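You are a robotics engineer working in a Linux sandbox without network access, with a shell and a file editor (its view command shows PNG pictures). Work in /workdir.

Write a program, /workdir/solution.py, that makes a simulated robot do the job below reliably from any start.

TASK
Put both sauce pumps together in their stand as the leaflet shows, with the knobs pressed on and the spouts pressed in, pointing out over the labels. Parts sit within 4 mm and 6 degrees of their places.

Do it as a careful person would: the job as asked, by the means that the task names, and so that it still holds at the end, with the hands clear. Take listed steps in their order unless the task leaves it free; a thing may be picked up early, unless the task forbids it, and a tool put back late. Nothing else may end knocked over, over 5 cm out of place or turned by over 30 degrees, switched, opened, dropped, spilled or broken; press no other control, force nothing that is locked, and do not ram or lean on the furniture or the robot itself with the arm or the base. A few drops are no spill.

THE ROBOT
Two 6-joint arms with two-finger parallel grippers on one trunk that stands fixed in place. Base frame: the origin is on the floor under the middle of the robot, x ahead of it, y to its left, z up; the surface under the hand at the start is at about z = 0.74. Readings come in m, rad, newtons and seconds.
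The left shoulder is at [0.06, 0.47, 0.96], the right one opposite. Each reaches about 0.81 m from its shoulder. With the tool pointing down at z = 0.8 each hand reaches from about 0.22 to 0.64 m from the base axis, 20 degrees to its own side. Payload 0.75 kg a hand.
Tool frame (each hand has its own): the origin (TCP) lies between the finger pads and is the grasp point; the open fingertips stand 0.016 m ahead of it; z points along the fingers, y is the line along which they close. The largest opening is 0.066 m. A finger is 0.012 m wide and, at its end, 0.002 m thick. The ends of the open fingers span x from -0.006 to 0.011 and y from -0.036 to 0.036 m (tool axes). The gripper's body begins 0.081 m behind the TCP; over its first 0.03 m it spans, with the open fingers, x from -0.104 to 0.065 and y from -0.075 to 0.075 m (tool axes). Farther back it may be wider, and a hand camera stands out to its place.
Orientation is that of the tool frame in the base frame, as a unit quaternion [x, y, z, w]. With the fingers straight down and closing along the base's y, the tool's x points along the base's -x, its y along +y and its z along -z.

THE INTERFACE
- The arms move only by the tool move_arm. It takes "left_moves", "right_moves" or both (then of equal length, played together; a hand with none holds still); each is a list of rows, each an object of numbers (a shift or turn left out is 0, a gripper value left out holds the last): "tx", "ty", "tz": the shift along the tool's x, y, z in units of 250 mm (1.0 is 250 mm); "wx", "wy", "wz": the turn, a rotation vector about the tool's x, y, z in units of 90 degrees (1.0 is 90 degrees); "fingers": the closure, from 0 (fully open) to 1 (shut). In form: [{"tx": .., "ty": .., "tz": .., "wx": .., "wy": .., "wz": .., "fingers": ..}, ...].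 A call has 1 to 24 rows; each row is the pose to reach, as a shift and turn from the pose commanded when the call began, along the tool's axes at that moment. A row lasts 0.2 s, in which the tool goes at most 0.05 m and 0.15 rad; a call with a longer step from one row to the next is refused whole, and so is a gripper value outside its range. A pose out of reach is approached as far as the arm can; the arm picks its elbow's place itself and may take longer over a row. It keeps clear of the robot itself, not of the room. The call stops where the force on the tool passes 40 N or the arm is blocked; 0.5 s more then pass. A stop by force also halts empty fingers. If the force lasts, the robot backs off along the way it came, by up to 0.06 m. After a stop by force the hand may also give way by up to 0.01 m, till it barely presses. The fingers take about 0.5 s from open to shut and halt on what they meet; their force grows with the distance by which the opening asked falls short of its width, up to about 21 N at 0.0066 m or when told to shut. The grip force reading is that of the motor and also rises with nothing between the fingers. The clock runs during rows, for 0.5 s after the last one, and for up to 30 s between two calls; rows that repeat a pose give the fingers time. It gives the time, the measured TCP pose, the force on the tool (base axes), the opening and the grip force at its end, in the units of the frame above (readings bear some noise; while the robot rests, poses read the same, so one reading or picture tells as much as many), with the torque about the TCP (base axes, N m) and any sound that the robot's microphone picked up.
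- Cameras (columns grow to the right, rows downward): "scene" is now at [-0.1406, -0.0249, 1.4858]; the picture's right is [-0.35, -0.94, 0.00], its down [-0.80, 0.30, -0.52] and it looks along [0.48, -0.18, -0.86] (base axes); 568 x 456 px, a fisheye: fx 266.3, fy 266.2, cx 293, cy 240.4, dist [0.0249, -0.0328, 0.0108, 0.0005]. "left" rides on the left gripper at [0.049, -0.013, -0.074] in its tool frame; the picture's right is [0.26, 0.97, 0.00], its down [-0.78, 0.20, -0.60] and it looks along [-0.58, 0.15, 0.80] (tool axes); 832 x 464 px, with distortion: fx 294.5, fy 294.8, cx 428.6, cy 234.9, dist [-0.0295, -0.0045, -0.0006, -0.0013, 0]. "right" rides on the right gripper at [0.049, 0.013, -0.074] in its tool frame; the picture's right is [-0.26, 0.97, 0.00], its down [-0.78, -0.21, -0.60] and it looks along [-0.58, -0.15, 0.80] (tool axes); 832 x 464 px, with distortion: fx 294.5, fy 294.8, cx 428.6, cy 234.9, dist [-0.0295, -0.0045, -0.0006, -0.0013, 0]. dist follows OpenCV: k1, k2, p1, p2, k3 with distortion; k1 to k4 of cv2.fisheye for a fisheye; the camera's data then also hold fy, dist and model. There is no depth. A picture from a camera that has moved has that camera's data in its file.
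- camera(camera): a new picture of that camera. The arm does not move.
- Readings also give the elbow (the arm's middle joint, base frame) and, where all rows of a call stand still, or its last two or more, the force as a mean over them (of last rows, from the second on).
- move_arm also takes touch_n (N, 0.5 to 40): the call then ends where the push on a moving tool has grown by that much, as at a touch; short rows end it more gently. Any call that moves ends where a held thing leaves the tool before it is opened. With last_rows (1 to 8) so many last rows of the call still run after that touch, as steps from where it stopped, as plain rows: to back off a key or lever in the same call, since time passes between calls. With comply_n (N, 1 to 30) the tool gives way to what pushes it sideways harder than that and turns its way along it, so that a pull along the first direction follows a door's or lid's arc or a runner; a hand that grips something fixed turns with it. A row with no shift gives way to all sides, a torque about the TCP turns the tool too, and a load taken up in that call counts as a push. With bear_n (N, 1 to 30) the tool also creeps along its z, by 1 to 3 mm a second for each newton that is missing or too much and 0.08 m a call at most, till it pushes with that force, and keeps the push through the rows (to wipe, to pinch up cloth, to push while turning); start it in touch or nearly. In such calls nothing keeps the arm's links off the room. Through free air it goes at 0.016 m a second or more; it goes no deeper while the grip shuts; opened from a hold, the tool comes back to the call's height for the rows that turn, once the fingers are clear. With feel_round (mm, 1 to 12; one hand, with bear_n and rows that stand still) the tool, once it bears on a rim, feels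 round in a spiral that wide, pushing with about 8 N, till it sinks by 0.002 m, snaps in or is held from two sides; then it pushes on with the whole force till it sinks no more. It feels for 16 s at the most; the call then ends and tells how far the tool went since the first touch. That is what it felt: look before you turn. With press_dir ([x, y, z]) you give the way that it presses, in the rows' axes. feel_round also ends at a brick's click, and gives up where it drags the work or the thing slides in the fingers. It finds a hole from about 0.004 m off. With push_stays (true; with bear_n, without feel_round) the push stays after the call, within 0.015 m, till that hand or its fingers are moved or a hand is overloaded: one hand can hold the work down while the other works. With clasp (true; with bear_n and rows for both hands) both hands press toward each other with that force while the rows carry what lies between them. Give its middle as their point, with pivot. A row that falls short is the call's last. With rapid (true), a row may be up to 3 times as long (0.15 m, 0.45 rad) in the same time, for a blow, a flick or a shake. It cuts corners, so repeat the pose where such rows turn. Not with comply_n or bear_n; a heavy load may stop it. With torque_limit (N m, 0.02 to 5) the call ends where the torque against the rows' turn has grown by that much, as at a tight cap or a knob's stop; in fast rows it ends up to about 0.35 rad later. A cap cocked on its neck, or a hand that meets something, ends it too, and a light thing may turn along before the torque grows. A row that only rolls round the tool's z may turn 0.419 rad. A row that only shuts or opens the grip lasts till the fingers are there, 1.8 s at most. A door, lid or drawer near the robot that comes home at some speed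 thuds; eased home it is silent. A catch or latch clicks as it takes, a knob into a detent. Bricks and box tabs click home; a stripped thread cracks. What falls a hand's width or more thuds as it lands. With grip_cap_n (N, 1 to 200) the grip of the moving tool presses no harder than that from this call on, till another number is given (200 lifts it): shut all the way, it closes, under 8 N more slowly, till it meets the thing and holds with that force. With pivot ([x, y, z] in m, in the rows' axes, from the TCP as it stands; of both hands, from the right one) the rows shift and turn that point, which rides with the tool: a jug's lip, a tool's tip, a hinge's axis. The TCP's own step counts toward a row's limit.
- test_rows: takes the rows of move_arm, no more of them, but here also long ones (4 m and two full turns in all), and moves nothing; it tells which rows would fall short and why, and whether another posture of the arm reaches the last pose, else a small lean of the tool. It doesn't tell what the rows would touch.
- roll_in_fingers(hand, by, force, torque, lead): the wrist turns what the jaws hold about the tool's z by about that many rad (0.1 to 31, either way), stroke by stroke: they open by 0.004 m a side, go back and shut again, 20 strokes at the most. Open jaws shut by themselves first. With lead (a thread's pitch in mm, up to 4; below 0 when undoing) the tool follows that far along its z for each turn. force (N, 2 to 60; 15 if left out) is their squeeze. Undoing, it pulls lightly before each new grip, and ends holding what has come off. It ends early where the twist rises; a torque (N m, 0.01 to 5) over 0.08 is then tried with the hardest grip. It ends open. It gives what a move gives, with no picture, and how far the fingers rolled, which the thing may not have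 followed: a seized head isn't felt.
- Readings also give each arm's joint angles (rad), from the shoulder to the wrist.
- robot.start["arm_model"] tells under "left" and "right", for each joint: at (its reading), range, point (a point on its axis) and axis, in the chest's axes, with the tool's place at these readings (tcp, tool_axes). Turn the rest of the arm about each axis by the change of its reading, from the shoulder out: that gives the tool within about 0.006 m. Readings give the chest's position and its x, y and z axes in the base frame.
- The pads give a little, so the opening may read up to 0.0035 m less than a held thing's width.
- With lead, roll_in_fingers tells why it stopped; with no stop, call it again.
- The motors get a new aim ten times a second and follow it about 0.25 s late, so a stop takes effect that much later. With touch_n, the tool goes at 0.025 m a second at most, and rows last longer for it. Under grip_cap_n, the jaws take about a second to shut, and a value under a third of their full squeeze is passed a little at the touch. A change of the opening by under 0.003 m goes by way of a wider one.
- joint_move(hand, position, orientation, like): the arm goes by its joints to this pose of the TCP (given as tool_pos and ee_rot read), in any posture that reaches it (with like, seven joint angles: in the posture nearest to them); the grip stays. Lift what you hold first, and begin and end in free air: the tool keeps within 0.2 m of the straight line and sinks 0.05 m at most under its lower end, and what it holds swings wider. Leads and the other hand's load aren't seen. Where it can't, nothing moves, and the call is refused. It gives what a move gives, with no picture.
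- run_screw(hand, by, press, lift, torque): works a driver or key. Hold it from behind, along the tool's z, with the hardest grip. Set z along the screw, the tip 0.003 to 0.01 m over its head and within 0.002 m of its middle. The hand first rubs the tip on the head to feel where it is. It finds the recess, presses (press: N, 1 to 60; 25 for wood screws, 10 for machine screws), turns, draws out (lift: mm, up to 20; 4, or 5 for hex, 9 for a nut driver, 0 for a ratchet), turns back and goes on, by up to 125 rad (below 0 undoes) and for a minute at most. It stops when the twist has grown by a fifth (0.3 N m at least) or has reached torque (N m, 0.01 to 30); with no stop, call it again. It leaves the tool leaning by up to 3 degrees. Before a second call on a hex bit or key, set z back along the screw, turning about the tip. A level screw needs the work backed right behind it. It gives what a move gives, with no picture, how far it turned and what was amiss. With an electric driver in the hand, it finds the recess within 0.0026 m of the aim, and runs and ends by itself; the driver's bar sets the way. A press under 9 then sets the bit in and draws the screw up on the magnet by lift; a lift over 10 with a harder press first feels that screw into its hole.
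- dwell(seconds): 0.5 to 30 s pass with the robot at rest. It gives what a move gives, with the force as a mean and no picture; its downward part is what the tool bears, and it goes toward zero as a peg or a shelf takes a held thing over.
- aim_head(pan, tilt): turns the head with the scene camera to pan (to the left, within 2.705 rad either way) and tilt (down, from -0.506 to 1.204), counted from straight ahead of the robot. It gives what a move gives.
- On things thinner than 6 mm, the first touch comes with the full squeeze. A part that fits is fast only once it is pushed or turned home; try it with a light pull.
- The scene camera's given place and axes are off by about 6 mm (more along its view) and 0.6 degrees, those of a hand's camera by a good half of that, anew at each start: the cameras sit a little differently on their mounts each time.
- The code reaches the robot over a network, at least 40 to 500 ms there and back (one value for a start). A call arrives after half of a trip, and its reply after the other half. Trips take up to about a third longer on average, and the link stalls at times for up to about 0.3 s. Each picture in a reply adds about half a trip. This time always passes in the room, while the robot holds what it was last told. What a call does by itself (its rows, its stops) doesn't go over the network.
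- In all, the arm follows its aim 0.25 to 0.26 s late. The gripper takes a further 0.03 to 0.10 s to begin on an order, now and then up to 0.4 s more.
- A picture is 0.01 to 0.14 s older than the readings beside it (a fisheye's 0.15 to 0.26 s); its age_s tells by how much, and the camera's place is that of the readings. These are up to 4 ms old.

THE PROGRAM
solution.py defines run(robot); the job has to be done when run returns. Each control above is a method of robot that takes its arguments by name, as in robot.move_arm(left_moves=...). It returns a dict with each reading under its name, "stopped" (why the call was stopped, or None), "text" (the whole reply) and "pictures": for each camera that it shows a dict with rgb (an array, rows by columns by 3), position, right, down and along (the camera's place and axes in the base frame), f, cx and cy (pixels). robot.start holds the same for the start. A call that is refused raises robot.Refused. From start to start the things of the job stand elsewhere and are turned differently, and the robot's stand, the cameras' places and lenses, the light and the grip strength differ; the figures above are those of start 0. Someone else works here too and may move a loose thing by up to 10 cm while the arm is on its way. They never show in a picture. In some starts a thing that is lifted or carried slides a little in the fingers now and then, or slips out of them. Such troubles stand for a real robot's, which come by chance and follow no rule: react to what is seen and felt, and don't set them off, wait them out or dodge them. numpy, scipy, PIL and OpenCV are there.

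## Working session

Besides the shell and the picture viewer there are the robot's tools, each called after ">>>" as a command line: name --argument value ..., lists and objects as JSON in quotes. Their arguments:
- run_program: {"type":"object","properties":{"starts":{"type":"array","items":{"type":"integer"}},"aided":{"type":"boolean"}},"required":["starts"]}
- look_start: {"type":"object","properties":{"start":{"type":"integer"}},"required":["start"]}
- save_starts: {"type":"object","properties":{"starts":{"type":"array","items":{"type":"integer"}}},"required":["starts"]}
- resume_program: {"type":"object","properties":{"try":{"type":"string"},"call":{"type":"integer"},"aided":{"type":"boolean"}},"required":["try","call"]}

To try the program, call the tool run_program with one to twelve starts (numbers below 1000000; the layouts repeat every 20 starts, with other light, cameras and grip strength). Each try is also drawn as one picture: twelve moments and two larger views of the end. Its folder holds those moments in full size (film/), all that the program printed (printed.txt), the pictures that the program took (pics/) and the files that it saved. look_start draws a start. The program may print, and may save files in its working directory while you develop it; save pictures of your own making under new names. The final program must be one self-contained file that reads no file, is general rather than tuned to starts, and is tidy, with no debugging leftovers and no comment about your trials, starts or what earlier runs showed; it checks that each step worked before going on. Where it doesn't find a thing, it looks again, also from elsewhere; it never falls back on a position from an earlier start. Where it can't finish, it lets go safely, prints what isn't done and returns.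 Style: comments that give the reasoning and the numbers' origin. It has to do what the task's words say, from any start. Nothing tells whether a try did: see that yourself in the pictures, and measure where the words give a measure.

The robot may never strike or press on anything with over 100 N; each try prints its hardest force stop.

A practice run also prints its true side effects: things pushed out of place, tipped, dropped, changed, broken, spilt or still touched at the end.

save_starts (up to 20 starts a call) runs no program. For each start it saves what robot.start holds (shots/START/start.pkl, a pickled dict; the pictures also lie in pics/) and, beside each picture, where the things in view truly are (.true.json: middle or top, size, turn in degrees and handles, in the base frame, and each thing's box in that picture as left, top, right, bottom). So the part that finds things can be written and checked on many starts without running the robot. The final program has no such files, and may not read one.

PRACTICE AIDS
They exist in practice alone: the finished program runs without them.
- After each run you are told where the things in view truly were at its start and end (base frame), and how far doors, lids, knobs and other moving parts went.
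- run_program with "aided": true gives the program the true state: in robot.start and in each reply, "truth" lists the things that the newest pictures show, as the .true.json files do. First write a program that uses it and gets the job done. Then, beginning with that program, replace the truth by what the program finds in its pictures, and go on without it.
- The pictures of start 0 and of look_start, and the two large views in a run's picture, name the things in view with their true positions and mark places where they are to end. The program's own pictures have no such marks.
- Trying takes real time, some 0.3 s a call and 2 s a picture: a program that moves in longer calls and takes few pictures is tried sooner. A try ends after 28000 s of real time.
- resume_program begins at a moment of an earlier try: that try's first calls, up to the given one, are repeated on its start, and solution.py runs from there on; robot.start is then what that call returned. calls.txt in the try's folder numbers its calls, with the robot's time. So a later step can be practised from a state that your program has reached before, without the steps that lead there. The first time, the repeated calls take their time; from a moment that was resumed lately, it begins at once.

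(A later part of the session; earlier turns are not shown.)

```bash
cd /workdir/dev; cat h_work.py
```

```text
# ---------------------------------------------------------------------------
# Getting about, and finding things again.
# ---------------------------------------------------------------------------

def travel(bench, arm, goal):
    """Go to a pose by a clear way."""
    way = Room(bench, arm).route(goal, 15 * MM) or Room(bench, arm).route(goal, 8 * MM)
    if way is None:
        make_room(bench, arm)
        way = Room(bench, arm).route(goal, 8 * MM) or Room(bench, arm).route(goal, 4 * MM)
    if way is None:
        raise Trouble(f"the {arm.side} hand finds no clear way")
    arm.move(*way)


def parking(arm):
    return pose(arm.shoulder + [0.3, -0.15 * arm.outward, 0.04], tool_axes(0, 0))


def make_room(bench, arm):
    """Park the other hand, if it is empty and can get away."""
    other = arm.partner
    note('making room')  # dev
    way = Room(bench, other).route(parking(other), 5 * MM)
    if way is not None and other.held is None:
        other.move(*way)


def withdraw(bench, arm):
    """Stop pushing, and go straight up till the hand and its load are clear of everything."""
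    arm.relax()
    for _ in range(5):
        if Room(bench, arm, other_poses=[]).clearance(arm.tool.T, arm.gap, arm.held) < 10 * MM:
            arm.lift(0.03)


def watch(bench, arms, point, slope=28 * DEG, distance=0.3, other_poses=None):
    """Send the best placed of these hands where its camera sees a point; return that arm."""
    _, goal, arm = min((plan_watch(bench, arm, point, slope, distance, other_poses) + (arm,) for arm in arms),
                       key=lambda plan: plan[0])
    if goal is None:
        make_room(bench, arm)
        goal = plan_watch(bench, arm, point, slope, distance)[1]
    if goal is None:
        raise Trouble("no hand finds a place to watch from")
    if span(arm.tool.T, goal) > 0.015:
        travel(bench, arm, goal)
    if arm.opening < OPEN:
        arm.fingers(OPEN)
    return arm


def watch_both(bench, point):
    """Both hands see a point from the side; the nearer one backs off first."""
    return [watch(bench, [arm], point) for arm in sorted(bench.idle(), key=lambda arm: norm(arm.tool.at - point))]


def well(bench, part):
    """The middle of the mouth of the jar that a part goes into."""
    return apply(bench.stand.T, bench.parts["jar", part.side].seat[:3, 3]) + UP * 0.1


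def find_stand(bench):
    """Find the stand after it has moved: from the head, else with a hand from above."""
    stand = bench.stand
    for arm in bench.idle():
        travel(bench, arm, parking(arm))
    for arm in [None] + bench.idle():
        if arm is not None:
            watch(bench, [arm], stand.at, 55 * DEG, 0.36)
        if bench.find_stand(bench.scene_view() if arm is None else arm.view()):
            # The head's picture is coarse, and a hand's shows only a part of the table well.
            arm = watch(bench, bench.idle(), stand.at + UP * 0.05, 55 * DEG)
            trials = [stand.T @ pose(yaw=yaw) for yaw in np.arange(-6, 7, 3) * DEG]
            shifts = grid((0.03, 0.003), (0.03, 0.003), (0, 1))
            if bench.hunt([arm.view()], stand, trials, shifts, spread(3, 0.01, 0.01, 3)):
                return True
    return False


def floor_under(bench, point):
    """The point of the table, or of a tray's floor 4 mm above it, under a point."""
    inside = [(np.abs(apply(inv(tray.T), point) - tray.mesh.middle)[:2] < [0.162, 0.132]).all()
              for tray in bench.trays.values()]
    return np.r_[point[:2], TABLE + 4 * MM * any(inside)]


def in_barrel(bench, part):
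    """Look down the barrel for the ball or the spring; each hides the bright ring that it rests on."""
    mouth = part.gates[0].at()
    bench.look([watch(bench, bench.idle(), mouth, 90 * DEG, 0.18)], mouth, [bench.stand])
    view, radius = bench.views[0], {"ball": 6.3, "spring": 10.5}[part.kind]
    rings = np.array(lathe([(14.7, 88), (12.5, 60), (radius, part.seat[2, 3] / MM)])) * MM
    rim, wall, ring = np.median(sample(view.image, view.project(apply(part.base.T, rings))).mean(2), axis=1)
    note('  ring', round((ring - wall) / (rim - wall), 2))  # dev
    # From the dark wall (0) to the rim (1), a bare ring measures 0.45 to 0.9, a hidden one under 0.25.
    return ring < wall + 0.38 * (rim - wall)


def find_at_seat(bench, part):
    """Find a part in its seat, or stuck on the way into it."""
    part.parent, part.local = part.base, part.seat
    if part.facts.drop:
        return in_barrel(bench, part)
    arms = [watch(bench, [arm], well(bench, part), 40 * DEG) for arm in bench.idle()]
    bench.look(arms, well(bench, part), [bench.stand])
    trials = [part.base.T @ nudged(part.seat, np.r_[UP * rise, tilt, 0])
              for rise in np.arange(0, part.gates[0].rise() + 0.01, 0.02) for tilt in grid(*[(7 * DEG, 6.99 * DEG)] * 2)]
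    shifts = grid((0.006, 0.002), (0.006, 0.002), (0.01, 0.002))
    return bench.hunt(bench.views, part, trials, shifts, spread(2, 2, 4, 4))


def find_part(bench, part):
    """Find a part that has slipped or been moved: near where it was, then all over the table."""
    last = floor_under(bench, apply(part.T, part.mesh.middle))
    middle = (bench.trays["left"].at + bench.trays["right"].at) / 2
    if norm((last - well(bench, part))[:2]) < 0.06 and find_at_seat(bench, part):
        return True
    part.rest_on(None)
    for centre, reach in [(last, 0), (last, 0.12), (part.tray.at, 0.16), (middle, 0.16),
                          (2 * middle - part.tray.at, 0.16), (middle - [0.15, 0, 0], 0.16)]:
        for slope in (65 * DEG, 45 * DEG):
            arm = watch(bench, bench.idle(), centre + UP * 0.02, slope, 0.24 + 0.6 * reach)
            bench.look([arm], centre)
            # Within a tile of 80 mm, a part shows much the same edges.
            tiles = [floor_under(bench, centre + shift) for shift in grid((reach, 0.0799), (reach, 0.0799), (0, 1))]
            for attitudes, step in (([np.eye(3)], 15 if part.facts.turns else 360), (part.facts.lies, 15)):
                trials = [T for tile in tiles for T in resting(part, tile, attitudes, step)]
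                if trials and bench.hunt(bench.views, part, trials, grid((0.044, 0.002), (0.044, 0.002), (0, 1)),
                                         spread(2, 1.5, 3, 6)):
                    part.doubt = spread(2, 1, 2, 3)
                    return True
    return False


def find_in_fingers(bench, part):
    """Find a held part that has slid along the pads or swung about the line between them."""
    grip = part.parent
    bench.look(list(bench.arms.values()), grip.at)
    trials = [grip.T @ pose(axes=turn([0, swing, 0])) @ part.local for swing in np.arange(-120, 121, 5) * DEG]
    shifts = grid((0.016, 0.001), (0, 1), (0.02, 0.001)) @ grip.T[:3, :3].T
    return bench.hunt(bench.views, part, trials, shifts, spread(1.5, 1.5, 3, 3))


def recover(bench):
    """After a mishap: get the hands clear and find what has gone missing."""
    for arm in bench.arms.values():
        withdraw(bench, arm)
    if bench.stand.lost:
        if not find_stand(bench):
            raise Trouble("the stand is not to be found")
        bench.stand.lost = False
        if not any(part.parent is bench.stand for part in bench.parts.values()):
            pull_stand(bench)
    for part in bench.parts.values():
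        arm = bench.holder(part)
        if part.lost and arm and not find_in_fingers(bench, part):
            put_aside(bench, arm)
        if part.lost and not bench.holder(part) and not find_part(bench, part):
            raise Trouble(f"the {part.name} is not to be found")
        part.lost = False


def persist(bench, step, *arguments):
    """Do a step; after a mishap, take stock and do it again from where things then are."""
    for attempt in range(8):
        try:
            if attempt:
                recover(bench)
            return step(bench, *arguments)
        except Trouble as trouble:
            note('TROUBLE', attempt, trouble)  # dev
            note(traceback.format_exc(-3)); truth_now(bench)  # dev
            if isinstance(trouble, Missing):
                trouble.thing.lost = True
            elif attempt > 4:
                raise
    raise Trouble("things keep going missing")


# ---------------------------------------------------------------------------
# The stand. Where it is set out, the arms reach it only at full stretch, so it
# is drawn near for the work and pushed back afterward.
# ---------------------------------------------------------------------------

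def work_place(bench):
    """Where both hands reach both wells nearly upright: midway between the trays, near the robot."""
    corners = [apply(tray.T, [-0.12, -0.13 * bench.arms[side].outward, 0]) for side, tray in bench.trays.items()]
    return pose((0.40, (corners[0][1] + corners[1][1]) / 2, TABLE))


def near_enough(T, goal, distance, angle):
    off = twist_between(T, goal)
    return norm(off[:2]) < distance and abs(off[5]) < angle


def drag(bench, arm, goal):
    """Slide the pinched stand over the table.

    It slides at about 17 N, and at 13 N with some of its weight taken off.
    Each step keeps the lead that the last one needed."""
    stand, lead = bench.stand, None
    most = np.array([0.02, 0.008, 0, 0, 0, 5 * DEG])
    for _ in range(25):
        if near_enough(stand.T, goal, 8 * MM, 3 * DEG):
            break
        step = np.clip(twist_between(stand.T, goal), -most, most)
        lead = arm.lead_for(11 * unit(step[:3]) + 6 * UP, step) if lead is None else arm.lead()
        arm.aim(arm.ramp(nudged(stand.T, step) @ inv(stand.local), lead))
        note('  pull', tw(twist_between(stand.T, goal)), arm.reply[arm.side + '_ft_force'], arm.lead() * 1000)  # dev


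def find_slid_stand(bench):
    """Look where the stand has got to; it may have slipped in the fingers by a centimetre or two."""
    arms = watch_both(bench, bench.stand.at + UP * 0.11)
    bench.look(arms, bench.stand.at, [bench.stand], {bench.stand: spread(10, 0.01, 0.01, 5)}, (24, 12, 5, 3))


def pull_stand(bench):
    """Draw the stand to the work place by the wall between its wells."""
    stand, goal = bench.stand, work_place(bench)
    note('stand off', tw(twist_between(stand.T, goal)))  # dev
    if near_enough(stand.T, goal, 0.02, 8 * DEG):
        return
    arm, hold = plan_pull(bench)
    travel(bench, arm, arm.within_reach(backed(stand.T @ hold, 0.08)))
    bench.look([arm], stand.at, [stand], {stand: 3 * LEVEL})
    arm.opening = OPEN
    arm.move(shifted(stand.T @ hold, UP * 0.03))
    bench.look([arm], stand.at, [stand])
    arm.reach(stand.T @ hold, aside=3 * MM, height=3 * MM)
    arm.fingers(0)
    note('gap', arm.gap)  # dev
    stand.rest_on(arm.tool)
    try:
        # The wall is 42 mm thick, and more across where it is pinched askew.
        if not 0.036 < arm.gap < 0.06:
            raise Missing(stand)
        drag(bench, arm, goal)
    finally:
        stand.rest_on(None)
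        stand.T = pose((*stand.at[:2], TABLE), yaw=yaw_of(stand.T))
        arm.relax()
        arm.fingers(OPEN)
        arm.lift(0.04)
    find_slid_stand(bench)
    if not near_enough(stand.T, goal, 0.02, 8 * DEG):
        raise Trouble("the stand is not at the work place")


def push_stand(bench, home):
    """Slide the stand back to its place between both hands, each with a finger round a front corner."""
    stand, arms = bench.stand, list(bench.arms.values())
    note('push', tw(twist_between(stand.T, home)))  # dev
    if near_enough(stand.T, home, 0.04, 25 * DEG):
        return
    corners, holds = [np.array([-62, 100 * arm.outward, 28]) * MM for arm in arms], []
    for arm, corner in zip(arms, corners):
        # Turned so, the open hand stays 20 mm from the pump, and one finger reaches 15 mm round
        # the corner when the other meets the stand's end.
        axes = tool_axes(-77 * DEG * arm.outward, 35 * DEG)
        hook, prop = (axes @ (CORNERS[0] + [0, sign * arm.outward * OPEN / 2, 0]) for sign in (-1, 1))
        holds.append(pose(corner - [hook[0], *prop[1:]], axes))
    clear = [shifted(hold, [-0.012, 0.02 * arm.outward, 0]) for arm, hold in zip(arms, holds)]
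    for arm, hold, beside in zip(arms, holds, clear):
        arm.fingers(OPEN)
        travel(bench, arm, stand.T @ beside)
        bench.look([arm], stand.at, [stand])
        arm.move(stand.T @ shifted(hold, [-0.008, 0, 0]), stand.T @ hold, step=0.01, free=False)
    # Well within the 5 cm and 30 degrees allowed, and no farther than the arms easily reach.
    goal = pose(home[:3, 3] - [0.015, 0, 0], yaw=np.clip(0, *(yaw_of(home) + np.array([-20, 20]) * DEG)))
    most = np.array([0.012, 0.008, 0, 0, 0, 6 * DEG])
    try:
        for _ in range(30):
            step = np.clip(twist_between(stand.T, goal), -most, most)
            if step[0] < 5 * MM:
                break
            # With the pumps it slides at about 20 N. Pressing inward as well keeps the fingers
            # round the corners, and spares the soft waist joints.
            arms[0].aim(*[arm.ramp(nudged(stand.T, step) @ hold, arm.lead_for(np.array([10, -8 * arm.outward, 0]), step))
                          for arm, hold in zip(arms, holds)])
            left, right = (apply(arm.tool.T @ inv(hold), corner) for arm, hold, corner in zip(arms, holds, corners))
            front = pose((*(left + right)[:2] / 2, TABLE), yaw=np.arctan2(*(left - right)[1::-1]) - np.pi / 2)
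            stand.T = front @ pose((-corners[0][0], 0, 0))
            note('  push', tw(twist_between(stand.T, goal))[[0, 1, 5]], 'width', round(norm(left - right) * 1000), 'z', np.array([left[2], right[2]]) * 1000 - 740, *[np.array(arm.reply[arm.side + '_ft_force']) for arm in arms])  # dev
    finally:
        for arm in arms:
            arm.relax()
        for arm, beside in zip(arms, clear):
            arm.move(stand.T @ beside, free=False)
    find_slid_stand(bench)
    note('pushed', tw(twist_between(stand.T, home)))  # dev
    if not near_enough(stand.T, home, 0.04, 25 * DEG):
        raise Trouble("the stand is not back in its place")


# ---------------------------------------------------------------------------
# The parts.
# ---------------------------------------------------------------------------

# A held part mostly slides along the pads and swings about the line between them.
SLIDING = np.array([2 * MM, 0.8 * MM, 2 * MM, 1 * DEG, 3 * DEG, 1 * DEG])


def grasp(bench, arm, part, hold):
    """Come down on a part, looking at it twice on the way, and close the fingers on it."""
    travel(bench, arm, arm.within_reach(backed(part.T @ hold, 0.06)))
    bench.look([arm], part.at, [part], {part: part.doubt})
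    arm.opening = min(OPEN, part.facts.width + PARTING + 6 * MM)
    arm.move(arm.within_reach(backed(part.T @ hold, 0.02)))
    bench.look([arm], part.at, [part], {part: part.doubt})
    arm.reach(part.T @ hold, aside=2 * MM, height=1.5 * MM)
    note('at grasp', tw(twist_between(part.T @ hold, arm.tool.T)))  # dev
    arm.fingers(0)
    note('gap', arm.gap, 'moved', tw(twist_between(part.T @ hold, arm.tool.T)))  # dev
    # The pads give, so the opening reads about 1 mm less than the part is wide.
    if abs(arm.gap - part.facts.width + 1 * MM) > 3 * MM:
        arm.fingers(max(arm.gap, part.facts.width) + PARTING)
        raise Missing(part)


def take(bench, arm, part, hold):
    """Pick a part up, and lift it clear of what is round it."""
    grasp(bench, arm, part, hold)
    # A part that lay may swing down as it is lifted; one that is stuck in its seat has to leave it.
    lay = not part.upright()
    rise = 0.09 if lay else 0.035
    if part.parent is part.base:
        rise = max(rise, part.gates[0].rise() + 0.02)
    part.rest_on(Thing("grip", None, pose(PAD), arm.tool))
    # The fingers have centred the part between them.
    off = apply(inv(arm.tool.T) @ part.T, UP * part.facts.grip)[1]
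    part.local = shifted(part.local, [0, -off, 0])
    arm.held = part
    arm.lift(rise)
    note('lifted, gap', arm.gap)  # dev
    if lay:
        bench.look([arm], part.at, [part], {part.parent: SLIDING})


def let_go(arm, parent):
    """Open the fingers a little and draw them off upward."""
    part, arm.held = arm.held, None
    part.rest_on(parent)
    arm.fingers(part.facts.width + PARTING)
    arm.lift(0.04)


def set_down(bench, arm, above, floor):
    """Take the tool to a pose above the table, then down to the height `floor` or till its load rests."""
    travel(bench, arm, above)
    bench.look([arm], floor_under(bench, arm.tool.at))
    arm.lower(shifted(above, UP * (floor - above[2, 3])), 8 * MM)
    arm.relax()
    let_go(arm, None)


def put_aside(bench, arm):
    """Put the held part on the free strip of table, however it hangs in the fingers."""
    tray = bench.trays[arm.side]
    set_down(bench, arm, pose((tray.at[0] - 0.25, tray.at[1], TABLE + 0.12), tool_axes(0, 0)), TABLE + 0.018)


def turn_over(bench, part):
    """Put a part down where, and so that, a hand can take it better."""
    plan = plan_standing(bench, part) or plan_laying(bench, part)
    if plan is not None:
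        arm, hold, goal = plan
        note('turn over', arm.side, goal[:3, 3], np.degrees([tilt_of(goal), yaw_of(goal), np.pi - tilt_of(part.T @ hold), np.pi - tilt_of(goal @ hold)]))  # dev
        if arm.held is None:
            take(bench, arm, part, hold)
        T = goal @ inv(part.T) @ arm.tool.T
        # The goal is 3.5 mm above the table; aimed 1.5 mm too deep, the part is set down lightly.
        set_down(bench, arm, shifted(T, UP * 0.02), T[2, 3] - 5 * MM)
    elif bench.holder(part):
        put_aside(bench, bench.holder(part))
    else:
        raise Trouble(f"no hand can take the {part.name}")


class Fitting:
    """A held part on its way to its seat, with the other hand's camera watching."""

    def __init__(self, bench, arm, spin):
        self.bench, self.arm, self.part, self.spin = bench, arm, arm.held, spin

    def offset(self, gate):
        """From the gate to the point of the part that has to pass it."""
        return apply(self.part.T, gate.own) - gate.at()

    def tool_at(self, gate, height):
        """The tool's pose with the part square to its seat and at a height over the gate."""
        axes = self.part.base.T[:3, :3] @ turn(UP * self.spin)
        return pose(gate.at() + axes[:, 2] * height - axes @ gate.own, axes) @ inv(self.part.T) @ self.arm.tool.T

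    def look(self, gate):
        bench, part = self.bench, self.part
        bench.look([self.arm, self.arm.partner], gate.at(), [bench.stand, part], {part.parent: SLIDING}, (16, 7, 3))
        if not part.facts.turns:
            self.spin = yaw_of(inv(part.base.T) @ part.T)
        note('  seen', self.offset(gate) * 1000, tw(twist_between(part.base.T @ pose(yaw=self.spin), part.T))[3:], 'pad', apply(inv(part.T) @ self.arm.tool.T, PAD) * 1000)  # dev

    def press(self):
        """Push harder and harder till the part snaps home, as it does at 5 to 18 N."""
        arm = self.arm
        for force in range(7, 27, 3):
            if arm.snapped:
                break
            arm.aim([arm.q + arm.lead_for(-UP * force)] * 3)
            note('  press', force, self.offset(self.part.gates[-1]) * 1000, arm.force())  # dev

    def enter(self, gate):
        """Take the part through a gate, and from the last one on to its seat.

        Where it lands on the rim, it is drawn back and lined up again."""
        arm, facts, last = self.arm, self.part.facts, gate is self.part.gates[-1]
        depth = gate.rise() - facts.drop if last else 9 * MM
        # Aimed 2 mm too deep, a part is set down with about 2 N.
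        deepest = depth + 2 * MM * (last and not facts.drop)
        for _ in range(4):
            arm.lower(self.tool_at(gate, 7 * MM), 0.018)
            self.look(gate)
            arm.lower(self.tool_at(gate, -min(deepest, 7 * MM)), 7 * MM)
            if deepest > 8 * MM and self.offset(gate)[2] < -3 * MM and not arm.snapped:
                arm.lower(self.tool_at(gate, -deepest), 0.012)
            if facts.snaps and self.offset(gate)[2] < -1.5 * MM:
                self.press()
            arm.relax()
            if arm.snapped:
                return
            self.look(gate)
            off = self.offset(gate) + UP * depth
            slack = 1 * MM if facts.snaps else 2.5 * MM if last else 5 * MM
            if norm(off[:2]) < 3 * MM and abs(off[2]) < slack:
                return
        raise Trouble(f"the {self.part.name} does not enter the {gate.thing.name}")

    def carry_out(self):
        bench, arm, part, first = self.bench, self.arm, self.part, self.part.gates[0]
        travel(bench, arm, self.tool_at(first, 0.025))
        self.look(first)
        arm.snapped = False
        try:
            for gate in part.gates:
                self.enter(gate)
        except Trouble:
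            # Once it has snapped in, lifting the part would pull the pump apart.
            if not arm.snapped or arm.held is None:
                raise
        note('  above seat', (part.at - apply(part.base.T, part.seat[:3, 3])) * 1000)  # dev
        part.snapped = arm.snapped
        part.T = part.base.T @ part.seat
        let_go(arm, part.base)


def misplaced(part):
    """Whether a part is off its seat by more than the task's 4 mm and 6 degrees, less a margin."""
    off = twist_between(part.seat, part.local)
    askew = part.facts.turns > 0 and abs(off[5]) > 3.5 * DEG
    # A snap shows better than a picture that a part is home.
    return askew or not part.snapped and (norm(off[:3]) > 3 * MM or norm(off[3:5]) > 5 * DEG)


def swivel(bench, part):
    """Turn a part straight that has snapped in askew."""
    plan = plan_move(bench, part, [(0, part.base.T @ part.seat)], 0.02)
    if plan is None:
        raise Trouble(f"no hand can turn the {part.name}")
    arm, hold, _ = plan
    grasp(bench, arm, part, hold)
    turned = part.T @ pose(yaw=-twist_between(part.seat, part.local)[5])
    note('swivel', arm.side, tw(twist_between(part.seat, part.local)))  # dev
    try:
        arm.move(turned @ inv(part.T) @ arm.tool.T, free=False)
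    finally:
        part.local = part.seat
        arm.fingers(part.facts.width + PARTING)
    arm.lift(0.04)


def look_over(bench, parts):
    """Measure from both sides where some parts of one pump are."""
    middle = well(bench, parts[0])
    doubts = {part: spread(1.5, 2, 2, 2 if part.facts.turns else 0.01) for part in parts}
    bench.look(watch_both(bench, middle), middle, [bench.stand, *parts], doubts | {bench.stand: LEVEL})
    for part in parts:
        part.doubt = doubts[part]
        if part.kind == "spout":  # its stem matches however it is turned
            trials = [part.T @ pose(yaw=yaw) for yaw in np.arange(0, 360, 6) * DEG]
            bench.hunt(bench.views, part, trials, np.zeros((1, 3)), spread(1.5, 2, 2, 8))
        note('  placed', part.name, tw(twist_between(part.seat, part.local)))  # dev


def inspect(bench, part):
    """See that a part sits in its place: from the side, or down the barrel if it is hidden in it."""
    if not part.facts.drop:
        look_over(bench, [part])
    elif not in_barrel(bench, part):
        raise Missing(part)
    if misplaced(part):
        raise Trouble(f"the {part.name} does not sit right")


def assemble(bench, part):
    """Bring a part from where it is to its place."""
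    note('=====', part.name)  # dev
    if part.snapped and misplaced(part):
        swivel(bench, part)
    elif part.parent is not part.base or misplaced(part):
        plan = plan_fitting(bench, part)
        if plan is None:
            turn_over(bench, part)
            raise Missing(part)
        arm, hold, goal = plan
        note('plan', arm.side, 'lean', np.degrees(np.arccos(-hold[2, 2])).round(), arm.inverse(part.T @ hold), arm.inverse(goal @ hold))  # dev
        rises = np.linspace(0, part.gates[0].rise() + 0.05 - part.facts.drop, 4)
        watch(bench, [arm.partner], well(bench, part),
              other_poses=[arm.tool.T] + [shifted(goal @ hold, UP * rise) for rise in rises])
        if arm.held is None:
            take(bench, arm, part, hold)
        Fitting(bench, arm, yaw_of(inv(part.base.T) @ goal)).carry_out()
    inspect(bench, part)
    truth_now(bench)  # dev
    part.done = True
    save(bench)  # dev


# ---------------------------------------------------------------------------
# The job.
# ---------------------------------------------------------------------------

def get_bearings(bench):
    """Survey the bench; if something does not show, look from elsewhere."""
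    for aside in (0, 0.04, -0.04):
        try:
            return bench.survey(aside)
        except (Trouble, bench.robot.Refused) as trouble:
            note('TROUBLE survey', trouble)  # dev
            last = trouble
    raise last


def check_pumps(bench):
    """Look at both pumps once more, with every part that shows free to be out of its place."""
    for side in COLOURS:
        parts = [bench.parts[kind, side] for kind in ("jar", "lid", "spout", "knob")]
        look_over(bench, parts)
        for part in parts:
            part.done = not misplaced(part)
            if part.snapped and not part.done:
                assemble(bench, part)


def stand_down(bench):
    """Put down what a hand still holds, and take both hands away."""
    for arm in bench.arms.values():
        try:
            withdraw(bench, arm)
            if arm.held is not None:
                put_aside(bench, arm)
            travel(bench, arm, parking(arm))
        except (Trouble, bench.robot.Refused) as trouble:
            print(f"The {arm.side} hand is not parked: {trouble}.")


def attempt(bench, step, *arguments):
    """A step that the job can go on without."""
    try:
        persist(bench, step, *arguments)
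    except Trouble as trouble:
        print(f"Going on, though {trouble}.")
        recover(bench)


def run(robot):
    bench = Bench(robot)
    try:
        if not restore(bench): get_bearings(bench); bench.home = bench.stand.T; attempt(bench, pull_stand)  # dev
        home = bench.home; save(bench)  # dev
        #final get_bearings(bench)
        #final home = bench.stand.T
        #final attempt(bench, pull_stand)
        for part in bench.parts.values():
            if part.done: continue  # dev
            persist(bench, assemble, part)
        attempt(bench, push_stand, home)
        persist(bench, check_pumps)
    except (Trouble, robot.Refused) as trouble:
        print(f"Stopped: {trouble}.")
    stand_down(bench)
    left = [part.name for part in bench.parts.values() if not part.done]
    print("Not in place: " + ", ".join(left) + "." if left else "Both pumps are together.")
```

```bash
cd /workdir/dev; cat a_head.py c_parts.py f_bench.py
```

```text
import copy

import cv2
import numpy as np
from scipy.linalg import block_diag
from scipy.spatial import cKDTree
from scipy.spatial.transform import Rotation

MM = 0.001
DEG = np.pi / 180
UP = np.array([0.0, 0.0, 1.0])


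# ---------------------------------------------------------------------------
# Poses: 4 x 4 matrices. A twist is a shift and a rotation vector, both along
# the axes of the outer frame, the turn being about the pose's own origin.
# ---------------------------------------------------------------------------

def turn(vector):
    return cv2.Rodrigues(np.asarray(vector, float))[0]


def pose(position=(0, 0, 0), axes=None, yaw=0.0):
    T = np.eye(4)
    T[:3, :3] = turn(UP * yaw) if axes is None else axes
    T[:3, 3] = position
    return T


def inv(T):
    return pose(-T[:3, :3].T @ T[:3, 3], T[:3, :3].T)


def apply(T, points):
    return np.asarray(points) @ T[:3, :3].T + T[:3, 3]


def nudged(T, twist):
    return pose(T[:3, 3] + twist[:3], turn(twist[3:]) @ T[:3, :3])


def shifted(T, shift):
    return pose(T[:3, 3] + shift, T[:3, :3])


def twist_between(A, B):
    return np.r_[B[:3, 3] - A[:3, 3], Rotation.from_matrix(B[:3, :3] @ A[:3, :3].T).as_rotvec()]


def spread(xy, z, tilt, yaw):
    """Standard deviations of a pose along its own axes, from millimetres and degrees."""
    return np.array([xy * MM, xy * MM, z * MM, tilt * DEG, tilt * DEG, yaw * DEG])


def yaw_of(T):
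    return np.arctan2(T[1, 0], T[0, 0])


def tilt_of(T):
    return np.arccos(np.clip(T[2, 2], -1, 1))


def wrap(angle):
    return (angle + np.pi) % (2 * np.pi) - np.pi


def unit(v):
    return v / np.maximum(np.linalg.norm(v, axis=-1, keepdims=True), 1e-15)


def norm(v):
    return float(np.linalg.norm(v))

# Sizes in mm, measured from close pictures of the parts. Each part's frame has
# its origin in the middle of its foot and z up; x runs away from the labels.

def tray_mesh(outward):
    """The tray with its nests; the origin is on its floor."""
    rim = slab([(0, 0, 0, -4), (164, 134, 11, -4), (165, 135, 11.5, 8.3), (164, 134, 10.5, 9.8),
                (163, 133, 9.5, 8.3), (162, 132, 8.5, 0), (0, 0, 0, 0)], 5 * outward, n=6)
    ring = lathe([(15.7, -1), (15.7, 10), (12.7, 10), (12.7, 0)])
    tee = lathe([(7.5, -1), (7.5, 12), (0, 12)], n=20)
    socket = lathe([(8.5, -1), (8.5, 11), (0, 11)], 21.5, 20)
    post = lathe([(3.5, -1), (3.5, 39.5), (0, 39.5)], -3.5, 12)
    nests = [("piston", ring), ("ball", tee), ("spout", socket), ("spout", post)]
    return Mesh((BLUE, rim), *[(BLUE, rings + KINDS[kind].nest * [1, outward, 1]) for kind, rings in nests],
                grain=4 * MM)


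def stand_mesh():
    walls = [block((-62, -46, -100, 100, 0), (-62, -46, -100, 100, 46.8), (-62, -61.7, -100, 100, 49.9)),
             block((46, 62, -100, 100, 0), (46, 62, -100, 100, 46.8), (61.7, 62, -100, 100, 49.9)),
             block((-46, 46, -21, 21, 0), (-46, 46, -21, 21, 45.8), (-46, 46, -18.2, 18.2, 50)),
             block((-46, 46, 79, 100, 0), (-46, 46, 79, 100, 45.8), (-46, 46, 81.8, 100, 50)),
             block((-46, 46, -100, -79, 0), (-46, 46, -100, -79, 45.8), (-46, 46, -100, -81.8, 50)),
             block((-46, 46, -80, 80, 0), (-46, 46, -80, 80, 8))]
    labels = [(colour, block((-62.2, -61, y, y + 80, 15), (-62.2, -61, y, y + 80, 41)))
              for colour, y in ((RED, 10), (YELLOW, -90))]
    return Mesh(*[(STEEL, wall) for wall in walls], *labels, crease=20 * DEG, grain=3 * MM)


def jar_mesh(colour):
    wall = slab([(0, 0, 0, 0), (45, 28, 3.3, 0), (45, 28, 3.3, 94.2), (44.2, 27.2, 2.5, 95),
                 (42.6, 25.6, 1, 95), (42.6, 25.6, 1, 3), (0, 0, 0, 3)])
    seat = lathe([(21.9, 3), (21.9, 24), (21.1, 24), (16.6, 19.5), (16.6, 4), (0, 4)])
    return Mesh((colour, wall), (colour, seat))


def barrel_mesh(_):
    return Mesh((STEEL, lathe([(0, 0), (15.2, 0), (16, 0.8), (16, 87.6), (14.5, 88), (12.5, 86.4), (12.5, 4), (0, 4)])))


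def ball_mesh(_):
    return Mesh((WHITE, lathe([(8 * np.sin(a), 8 - 8 * np.cos(a)) for a in np.linspace(0, np.pi, 13)], n=24)))


def spring_mesh(_):
    t = np.linspace(0, 1, 113)
    coil = np.c_[10.3 * np.cos(14 * np.pi * t), 10.3 * np.sin(14 * np.pi * t), 1 + 34 * t]
    return Mesh((STEEL, pipe(coil, 0.95, UP, 6)), crease=np.pi)


def piston_mesh(colour):
    return Mesh((colour, lathe([(0, 0), (12, 0), (12, 18), (5.9, 18), (5.9, 71.5), (3.9, 72),
                                (3.9, 79.7), (2.6, 81), (0, 81)])))


def lid_mesh(_):
    plate = block((-46.2, 46.2, -29.4, 29.4, 7), (-46.2, 46.2, -29.4, 29.4, 10.7))
    # Four wedges underneath lead the lid into the jar from up to 3 mm off.
    wedges = [block((-36.2, 36.2, 22.1, 22.5, 0), (-36.2, 36.2, 22.1, 25, 7)),
              block((38.8, 39.2, -19.2, 19.2, 0), (38.8, 42, -19.2, 19.2, 7))]
    wedges += [np.array(wedge) * [-1, -1, 1] for wedge in wedges]
    guide = lathe([(12, 9), (12, 24.7), (6.9, 24.7), (6.9, 10.7)])
    socket = lathe([(8.9, 9), (8.9, 22.9), (6.2, 22.9), (4.6, 21.2), (4.6, 13), (0, 13)], -31.2)
    return Mesh(*[(STEEL, rings) for rings in (plate, *wedges, guide, socket)])


def spout_mesh(_):
    bend = [(-7 + 7 * np.cos(a), 0, 34.8 + 7 * np.sin(a)) for a in np.linspace(0, np.pi / 2, 5)]
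    nozzle = [(-35.8, 0, 41.8), (-38.2, 0, 41.4), (-40.2, 0, 40.2), (-41.7, 0, 38.3), (-46.2, 0, 30.2)]
    stem = lathe([(0, 0), (3.5, 0), (4.5, 1), (4.5, 9), (7.3, 9), (7.3, 25.5), (5.8, 27), (0, 27)], n=24)
    return Mesh((STEEL, stem), (STEEL, pipe([(0, 0, 26)] + bend + nozzle, 4.5, (0, 1, 0), 16)))


def knob_mesh(colour):
    return Mesh((colour, lathe([(0, 0), (8.9, 0), (8.9, 12.8), (16, 12.8), (16, 21.8), (13, 25), (0, 25)])))


class Kind:
    """What there is to know about one kind of part; lengths are given in mm, angles in degrees.

    nest: its place in a tray, y counting outward.
    grip: the height of the pads on it, and its width there.
    base, seat: the kind of thing that it goes into, and where.
    slack: the spread of its pose in that seat, from the gaps round it.
    gates: the narrow places on the way there, each as the kind of thing that it meets,
        the height on that thing and the height on itself.
    drop: how far it has to fall, as the fingers do not fit into the barrel.
    snaps: whether it is pressed home.
    turns: how many turns look alike; 0 if it is round.
    stands: whether it stays upright on a flat surface.
    lies: the other ways in which its shape lets it rest there, as rotation vectors."""

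    def __init__(self, mesh, nest, grip, base, seat, slack, gates,
                 drop=0, snaps=False, turns=0, stands=True, lies=()):
        self.mesh, self.base, self.snaps, self.turns, self.stands = mesh, base, snaps, turns, stands
        self.nest, self.seat, self.slack = np.array(nest, float), np.array(seat) * MM, spread(*slack)
        self.grip, self.width, self.drop = np.array([*grip, drop]) * MM
        self.gates = [(kind, there * MM, own * MM) for kind, there, own in gates]
        self.lies = [turn(np.array(vector) * DEG) for vector in lies]


# In the leaflet's order.
KINDS = {
    "jar": Kind(jar_mesh, nest=(85, 75, 0), grip=(82, 56), base="stand", seat=(0, 50, 8),
                slack=(0.7, 0.2, 0.2, 0.7), gates=[("stand", 50, 0)], turns=2),
    "barrel": Kind(barrel_mesh, nest=(110, 0, 0), grip=(78, 31.5), base="jar", seat=(0, 0, 4),
                   slack=(0.5, 0.2, 0.8, 0.01), gates=[("jar", 95, 0), ("jar", 24, 0)], lies=[(0, 90, 0)]),
    "ball": Kind(ball_mesh, nest=(-110, -75, 10), grip=(10.5, 16), base="barrel", seat=(0, 0, 4),
                 slack=(0.5, 0.2, 0.01, 0.01), gates=[("barrel", 88, 0)], drop=83),
    "spring": Kind(spring_mesh, nest=(-35, -75, 0), grip=(29, 22), base="barrel", seat=(0, 0, 22),
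                   slack=(0.7, 0.2, 0.5, 0.01), gates=[("barrel", 88, 0)], drop=52, lies=[(0, 90, 0)]),
    "piston": Kind(piston_mesh, nest=(100, -75, 0), grip=(63, 12), base="barrel", seat=(0, 0, 58),
                   slack=(0.5, 1, 3, 0.01), gates=[("barrel", 88, 0)], lies=[(0, 96.5, 0)]),
    "lid": Kind(lid_mesh, nest=(-60, 75, 0), grip=(22, 24), base="jar", seat=(0, 0, 88),
                slack=(0.6, 0.4, 0.3, 0.7), gates=[("piston", 81, 0), ("jar", 95, 0)], turns=1),
    "spout": Kind(spout_mesh, nest=(25.5, -7, 2), grip=(21, 14.6), base="lid", seat=(-31.2, 0, 13.3),
                  slack=(0.3, 0.5, 1, 4), gates=[("lid", 22.9, 0)], snaps=True, turns=1,
                  stands=False, lies=[(94, 0, 0), (-94, 0, 0)]),
    "knob": Kind(knob_mesh, nest=(-100, -7, 0), grip=(21, 32), base="piston", seat=(0, 0, 72),
                 slack=(0.3, 0.5, 1, 0.01), gates=[("piston", 81, 0)], snaps=True,
                 lies=[(0, 61, 0), (0, 90, 0), (0, 180, 0)]),
}


def finger_meshes(sign):
    """The tip of a finger, and the rest of it, with y counted from its pad."""
    def part(*levels):
        return block(*[(x0, x1, *sorted((sign * y0, sign * y1)), z) for x0, x1, y0, y1, z in levels])
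    waist = (-16.4, 18.7, 4.1, 19.5, -30)
    return (Mesh((BLACK, part(waist, (-1.1, 9, 0.1, 1.1, 15.8))[1:]), crease=np.pi),
            Mesh((BLACK, part((-28, 28, 4, 42, -81), (-27, 29, 4, 38, -50), waist)), grain=6 * MM))


def body_mesh():
    """The gripper's housing, its camera and the bracket opposite, in the tool's frame."""
    boxes = [(-32, 32, -75, 75, -130, -81), (-40, 40, -35, 35, -210, -130),
             (32, 66, -28, 28, -105, -78), (-125, -32, -28, 28, -150, -96)]
    return Mesh(*[(BLACK, block((*box[:4], box[4]), (*box[:4], box[5]))) for box in boxes], grain=10 * MM)


# ---------------------------------------------------------------------------
# The bench: what stands where, kept up to date by looking.
# ---------------------------------------------------------------------------

TABLE = 0.74
COLOURS = {"left": ("red", RED), "right": ("yellow", YELLOW)}  # the leaflet: ketchup on the left
OTHER = {"left": "right", "right": "left"}
LEVEL = spread(1, 0.01, 0.01, 1)  # a thing that stands where it was last seen


class Part(Thing):
    """A part of the pump on one side of the stand."""

    def __init__(self, kind, side, tray):
        self.kind, self.side, self.tray, self.done = kind, side, tray, False
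        self.doubt, self.snapped = LEVEL, False
        self.facts = KINDS[kind]
        colour_name, colour = COLOURS[side]
        outward = 1 if tray.name.startswith("left") else -1
        super().__init__(f"{kind} of the {colour_name} pump", self.facts.mesh(colour),
                         pose(self.facts.nest * [1, outward, 1] * MM), tray)

    def upright(self):
        return tilt_of(self.T) < 20 * DEG


class Gate:
    """A narrow place on a part's way: a point of the part has to pass one of another thing."""

    def __init__(self, part, thing, there, own):
        self.part, self.thing, self.own = part, thing, UP * own
        self.there = np.r_[part.seat[:2, 3] * (thing is part.base), there]

    def at(self):
        return apply(self.thing.T, self.there)

    def rise(self):
        """How far the part is above its seat when it comes to the gate."""
        return (self.at() - apply(self.part.base.T @ self.part.seat, self.own))[2]


class Bench:
    def __init__(self, robot):
        self.robot = robot
        self.arms = {side: Arm(robot, side) for side in COLOURS}
        for side, arm in self.arms.items():
            arm.partner = self.arms[OTHER[side]]
        self.trays = {side: Thing(side + " tray", tray_mesh(arm.outward)) for side, arm in self.arms.items()}
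        self.stand = Thing("stand", stand_mesh())
        # Pistons and knobs come in the tray of the other pump's jar.
        self.parts = {(kind, side): Part(kind, side, self.trays[OTHER[side] if kind in ("piston", "knob") else side])
                      for kind in KINDS for side in COLOURS}
        for (kind, side), part in self.parts.items():
            part.base = self.parts.get((part.facts.base, side), self.stand)
            part.seat = pose(part.facts.seat * [1, self.arms[side].outward, 1])
            part.gates = [Gate(part, self.parts.get((met, side), self.stand), there, own)
                          for met, there, own in part.facts.gates]

    def idle(self):
        return [arm for arm in self.arms.values() if arm.held is None]

    def holder(self, part):
        return next((arm for arm in self.arms.values() if arm.held is part), None)

    def fixtures(self):
        return [t for t in (*self.trays.values(), self.stand, *self.parts.values()) if t is self.stand or not t.lost]

    def things(self):
        return self.fixtures() + [t for arm in self.arms.values() for t in (arm.tool, *arm.tips, *arm.stubs)]

    def scene_view(self):
        picture = self.robot.camera(camera="scene")["pictures"]["scene"]
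        return View(picture, Thing("scene camera", None, camera_pose(picture)))

    def find_trays(self, view):
        """The trays are the two large blue patches on the table."""
        spots = grid((0.35, 0.003), (0.65, 0.003)) + [0.6, 0]
        shape = (len(np.unique(spots[:, 0])), -1)
        uv = view.project(np.c_[spots, np.full(len(spots), TABLE + 8 * MM)]).reshape(*shape, 2)
        blue = (sample(view.tints[..., 0], uv) > 0.5).astype(np.uint8)
        blue = cv2.morphologyEx(blue, cv2.MORPH_OPEN, np.ones((3, 3)))
        _, labels, stats, _ = cv2.connectedComponentsWithStats(blue)
        large = np.argsort(-stats[1:, cv2.CC_STAT_AREA])[:2] + 1
        # At least a third of a tray's 330 x 270 mm must show.
        if len(large) < 2 or stats[large[1], cv2.CC_STAT_AREA] * 0.003 ** 2 < 0.03:
            raise Trouble("the trays are not in view")
        patches = sorted((spots[labels.ravel() == k] for k in large), key=lambda p: -p[:, 1].mean())
        for (side, tray), patch in zip(self.trays.items(), patches):
            middle, _, angle = cv2.minAreaRect(patch.astype(np.float32))
            tray.T = pose((*middle, TABLE + 4 * MM), yaw=((angle + 45) % 90 - 45) * DEG)
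            tray.T = tray.T @ pose((0, -5 * MM * self.arms[side].outward, 0))

    def hunt(self, views, thing, trials, shifts, doubt, width=3.0):
        """Try a thing at each of some poses with each of some shifts; keep the best if it shows."""
        last, ranked, fits = thing.T, [], []
        others = [t for t in self.things() if not t.rides_on(thing)]
        targets = [thing] + [t for t in self.fixtures() if t.rides_on(thing) and t is not thing]
        floors = list(self.trays.values())
        middles = cKDTree([apply(t.T, t.mesh.middle) for t in others if t not in floors])
        for T in trials:
            thing.T, poses = T, all_shifted(T, shifts)
            scores = sum(search(view, targets, targets + floors, thing, poses, width) for view in views)
            # The other pump's parts look the same.
            scores[middles.query(apply(T, thing.mesh.middle) + shifts)[0] < 8 * MM] = -1
            ranked.append((scores.max(), poses[scores.argmax()]))
        for _, T in sorted(ranked, key=lambda pair: -pair[0])[:8]:
            thing.T = T
            found, _ = fit(views, targets, targets + others, {thing: doubt}, (round(2 * width), 3))
            share, weight = support(found)
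            fits.append((share * weight / (weight + 10), thing.T))  # a few edges may match by chance
        share, T = max(fits, key=lambda pair: pair[0])
        note('hunt', thing.name, len(trials), 'trials', np.array([f[0] for f in fits]), T[:3, 3] * 1000, np.degrees([tilt_of(T), yaw_of(T)]))  # dev
        thing.T = T  # dev
        show('hunt', views, find_edges(views, targets, targets + others, 3))  # dev
        thing.T = T if share > 0.4 else last
        return share > 0.4

    def find_stand(self, view):
        """Try the stand all over the table between the trays; its labels mark its front."""
        middle = (self.trays["left"].at + self.trays["right"].at) / 2
        trials = [pose((*middle[:2], TABLE), yaw=yaw) for yaw in np.arange(-60, 61, 6) * DEG]
        return self.hunt([view], self.stand, trials, grid((0.24, 0.006), (0.2, 0.006), (0, 1)),
                         spread(6, 0.01, 0.01, 5), width=2.0)

    def calibrate(self, arm, view):
        """Find how the camera sits on its mount from the open fingertips in its picture."""
        camera, tips, given = arm.camera, list(arm.tips), arm.mount
        poses = [camera.parent.T @ shifted(given, shift) for shift in grid(*[(9 * MM, 1.5 * MM)] * 3)]
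        camera.T = poses[search(view, tips, tips, camera, poses, width=4.0).argmax()]
        found, _ = fit([view], tips, tips, {camera: spread(3, 3, 0.35, 0.35)}, (10, 5, 3), {camera: given})
        if support(found)[0] < 0.6:
            raise Trouble(f"the {arm.side} camera does not show its fingers")

    def orient(self, arm, view, targets, turns=9.0):
        """Find a hand that may be several degrees off: its joints' zeros are not yet known."""
        T = arm.tool.T
        for half, step, width in ((turns, 1.5, 6.0), (2.0, 0.5, 3.0)):
            axes = arm.camera.T[:3, :3]
            poses = [nudged(arm.camera.T, np.r_[0, 0, 0, axes @ angles * DEG])
                     for angles in grid((half, step), (half, step), (half, 2 * step))]
            best = poses[search(view, targets, self.things(), arm.camera, poses, width).argmax()]
            arm.tool.T = best @ inv(arm.camera.local)
        return fit([view], targets, self.things(), {arm.tool: spread(12, 12, 5, 5)}, (12, 6, 3), {arm.tool: T})[0]

    def look(self, arms, near, needed=(), loose=(), reaches=(12, 5, 3)):
        """Take pictures with these hands; fit them and the `loose` things to what is near a place.

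        Nothing is learnt from pictures that do not show the `needed` things where they should be."""
        self.views, loose = [arm.view() for arm in arms], dict(loose)
        targets = [t for t in self.fixtures() if norm(apply(t.T, t.mesh.middle) - near) < 0.1 + t.mesh.radius]
        # The stand may get nudged against the trays, so only the one in question is the measure.
        anchor = needed[0].root if needed else None
        if anchor in (self.stand, *self.trays.values()) and anchor not in loose:
            targets = [t for t in targets if t.root is anchor or t in needed]
        seated = [part for part in self.parts.values() if part.done and part in targets]
        free = {arm.tool: spread(3, 3, 0.8, 0.8) for arm in arms} | {t: t.facts.slack for t in seated} | loose
        before = {thing: thing.local for thing in free}
        found, doubt = fit(self.views, targets, self.things(), free, reaches, {t: t.seat for t in seated})
        for t in free:  # dev
            if t not in seated or t in needed: note('   ', t.name.ljust(26), tw(twist_between(before[t] if t.parent is None else t.parent.T @ before[t], t.T)), 'sd', tw(doubt[t]), np.array(support([e for e in found if (e.view.camera.rides_on(t) if t.name.endswith('hand') else e.thing is t or e.thing.parent is t and t.mesh is None)])))  # dev
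        note('    needed', *[f'{t.name} {np.array(support(found, *[u for u in targets if u.rides_on(t)]))}' for t in needed])  # dev
        show('look', self.views, found)  # dev
        dump_look(self, self.views, f'look{CALLS[0]:04d}.pkl', before)  # dev
        for thing in needed:
            share, weight = support(found, thing, *[t for t in targets if t.rides_on(thing)])
            # By chance, up to a tenth of a part's edges match, and up to 0.3 of the stand's straight
            # grey ones. A thing that is all but hidden has the benefit of the doubt.
            if (share * weight + 1) / (weight + 2) < (0.36 if thing is self.stand else 0.22):
                for moved, local in before.items():
                    moved.local = local
                raise Missing(thing)
        for arm in arms:
            arm.learn()

    def survey(self, aside):
        """Find trays and stand from the head, then closely with the hands, which also places these.

        `aside` (m) shifts all points of view."""
        for arm in self.arms.values():
            arm.jump(pose(arm.shoulder + [0.28, 0, 0.04], tool_axes(0, 0)))
        # From the head, the middle of the table lies 0.85 rad below level.
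        self.robot.aim_head(pan=5 * aside, tilt=0.85)
        scene = self.scene_view()
        self.find_trays(scene)
        trays = list(self.trays.values())
        fit([scene], trays + list(self.parts.values()), [t for t in self.things() if t is not self.stand],
            {tray: spread(10, 0.01, 0.01, 5) for tray in trays}, (6, 3))
        if not self.find_stand(scene):
            raise Trouble("the stand is not in view")

        views, sightings = [], {side: [] for side in self.arms}
        for side, arm in self.arms.items():
            tray = self.trays[side]
            own = [tray] + [part for part in self.parts.values() if part.tray is tray]
            arm.move(pose((*(tray.at[:2] - [0.12, aside]), 0.98), tool_axes(0, 0)))
            view = arm.view()
            self.calibrate(arm, view)
            found = self.orient(arm, view, own)
            for over_stand in (False, True):
                if over_stand:
                    place = (0.38 + aside, self.stand.at[1] + 0.1 * arm.outward, 0.96)
                    arm.move(pose(place, tool_axes(-0.3 * arm.outward, 0.1)))
                    view = arm.view()
                    found = self.orient(arm, view, self.fixtures(), turns=3.0)
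                note('survey', side, np.array(support(found)), np.array(support(found, self.stand)))  # dev
                if support(found)[0] < 0.35:
                    raise Trouble(f"the {side} camera does not show the trays")
                arm.learn()
                views.append(view)
                sightings[side].append((arm.q, arm.leave_behind(view)))
            arm.move(pose((0.36, tray.at[1], 0.99), tool_axes(0, 0)))
        free = {view.camera.parent: spread(8, 8, 2, 2) for view in views} | {scene.camera: spread(8, 8, 0.6, 0.6)}
        free |= {thing: spread(8, 0.01, 0.01, 2) for thing in trays + [self.stand]}
        found, _ = fit(views + [scene], self.fixtures(), self.fixtures(), free, (8, 4, 3))
        for side, arm in self.arms.items():
            arm.learn([(q, tool.T) for q, tool in sightings[side]])
            arm.rest = np.zeros(6)
            arm.read(arm.reply)
        show('survey', views + [scene], found)  # dev
```

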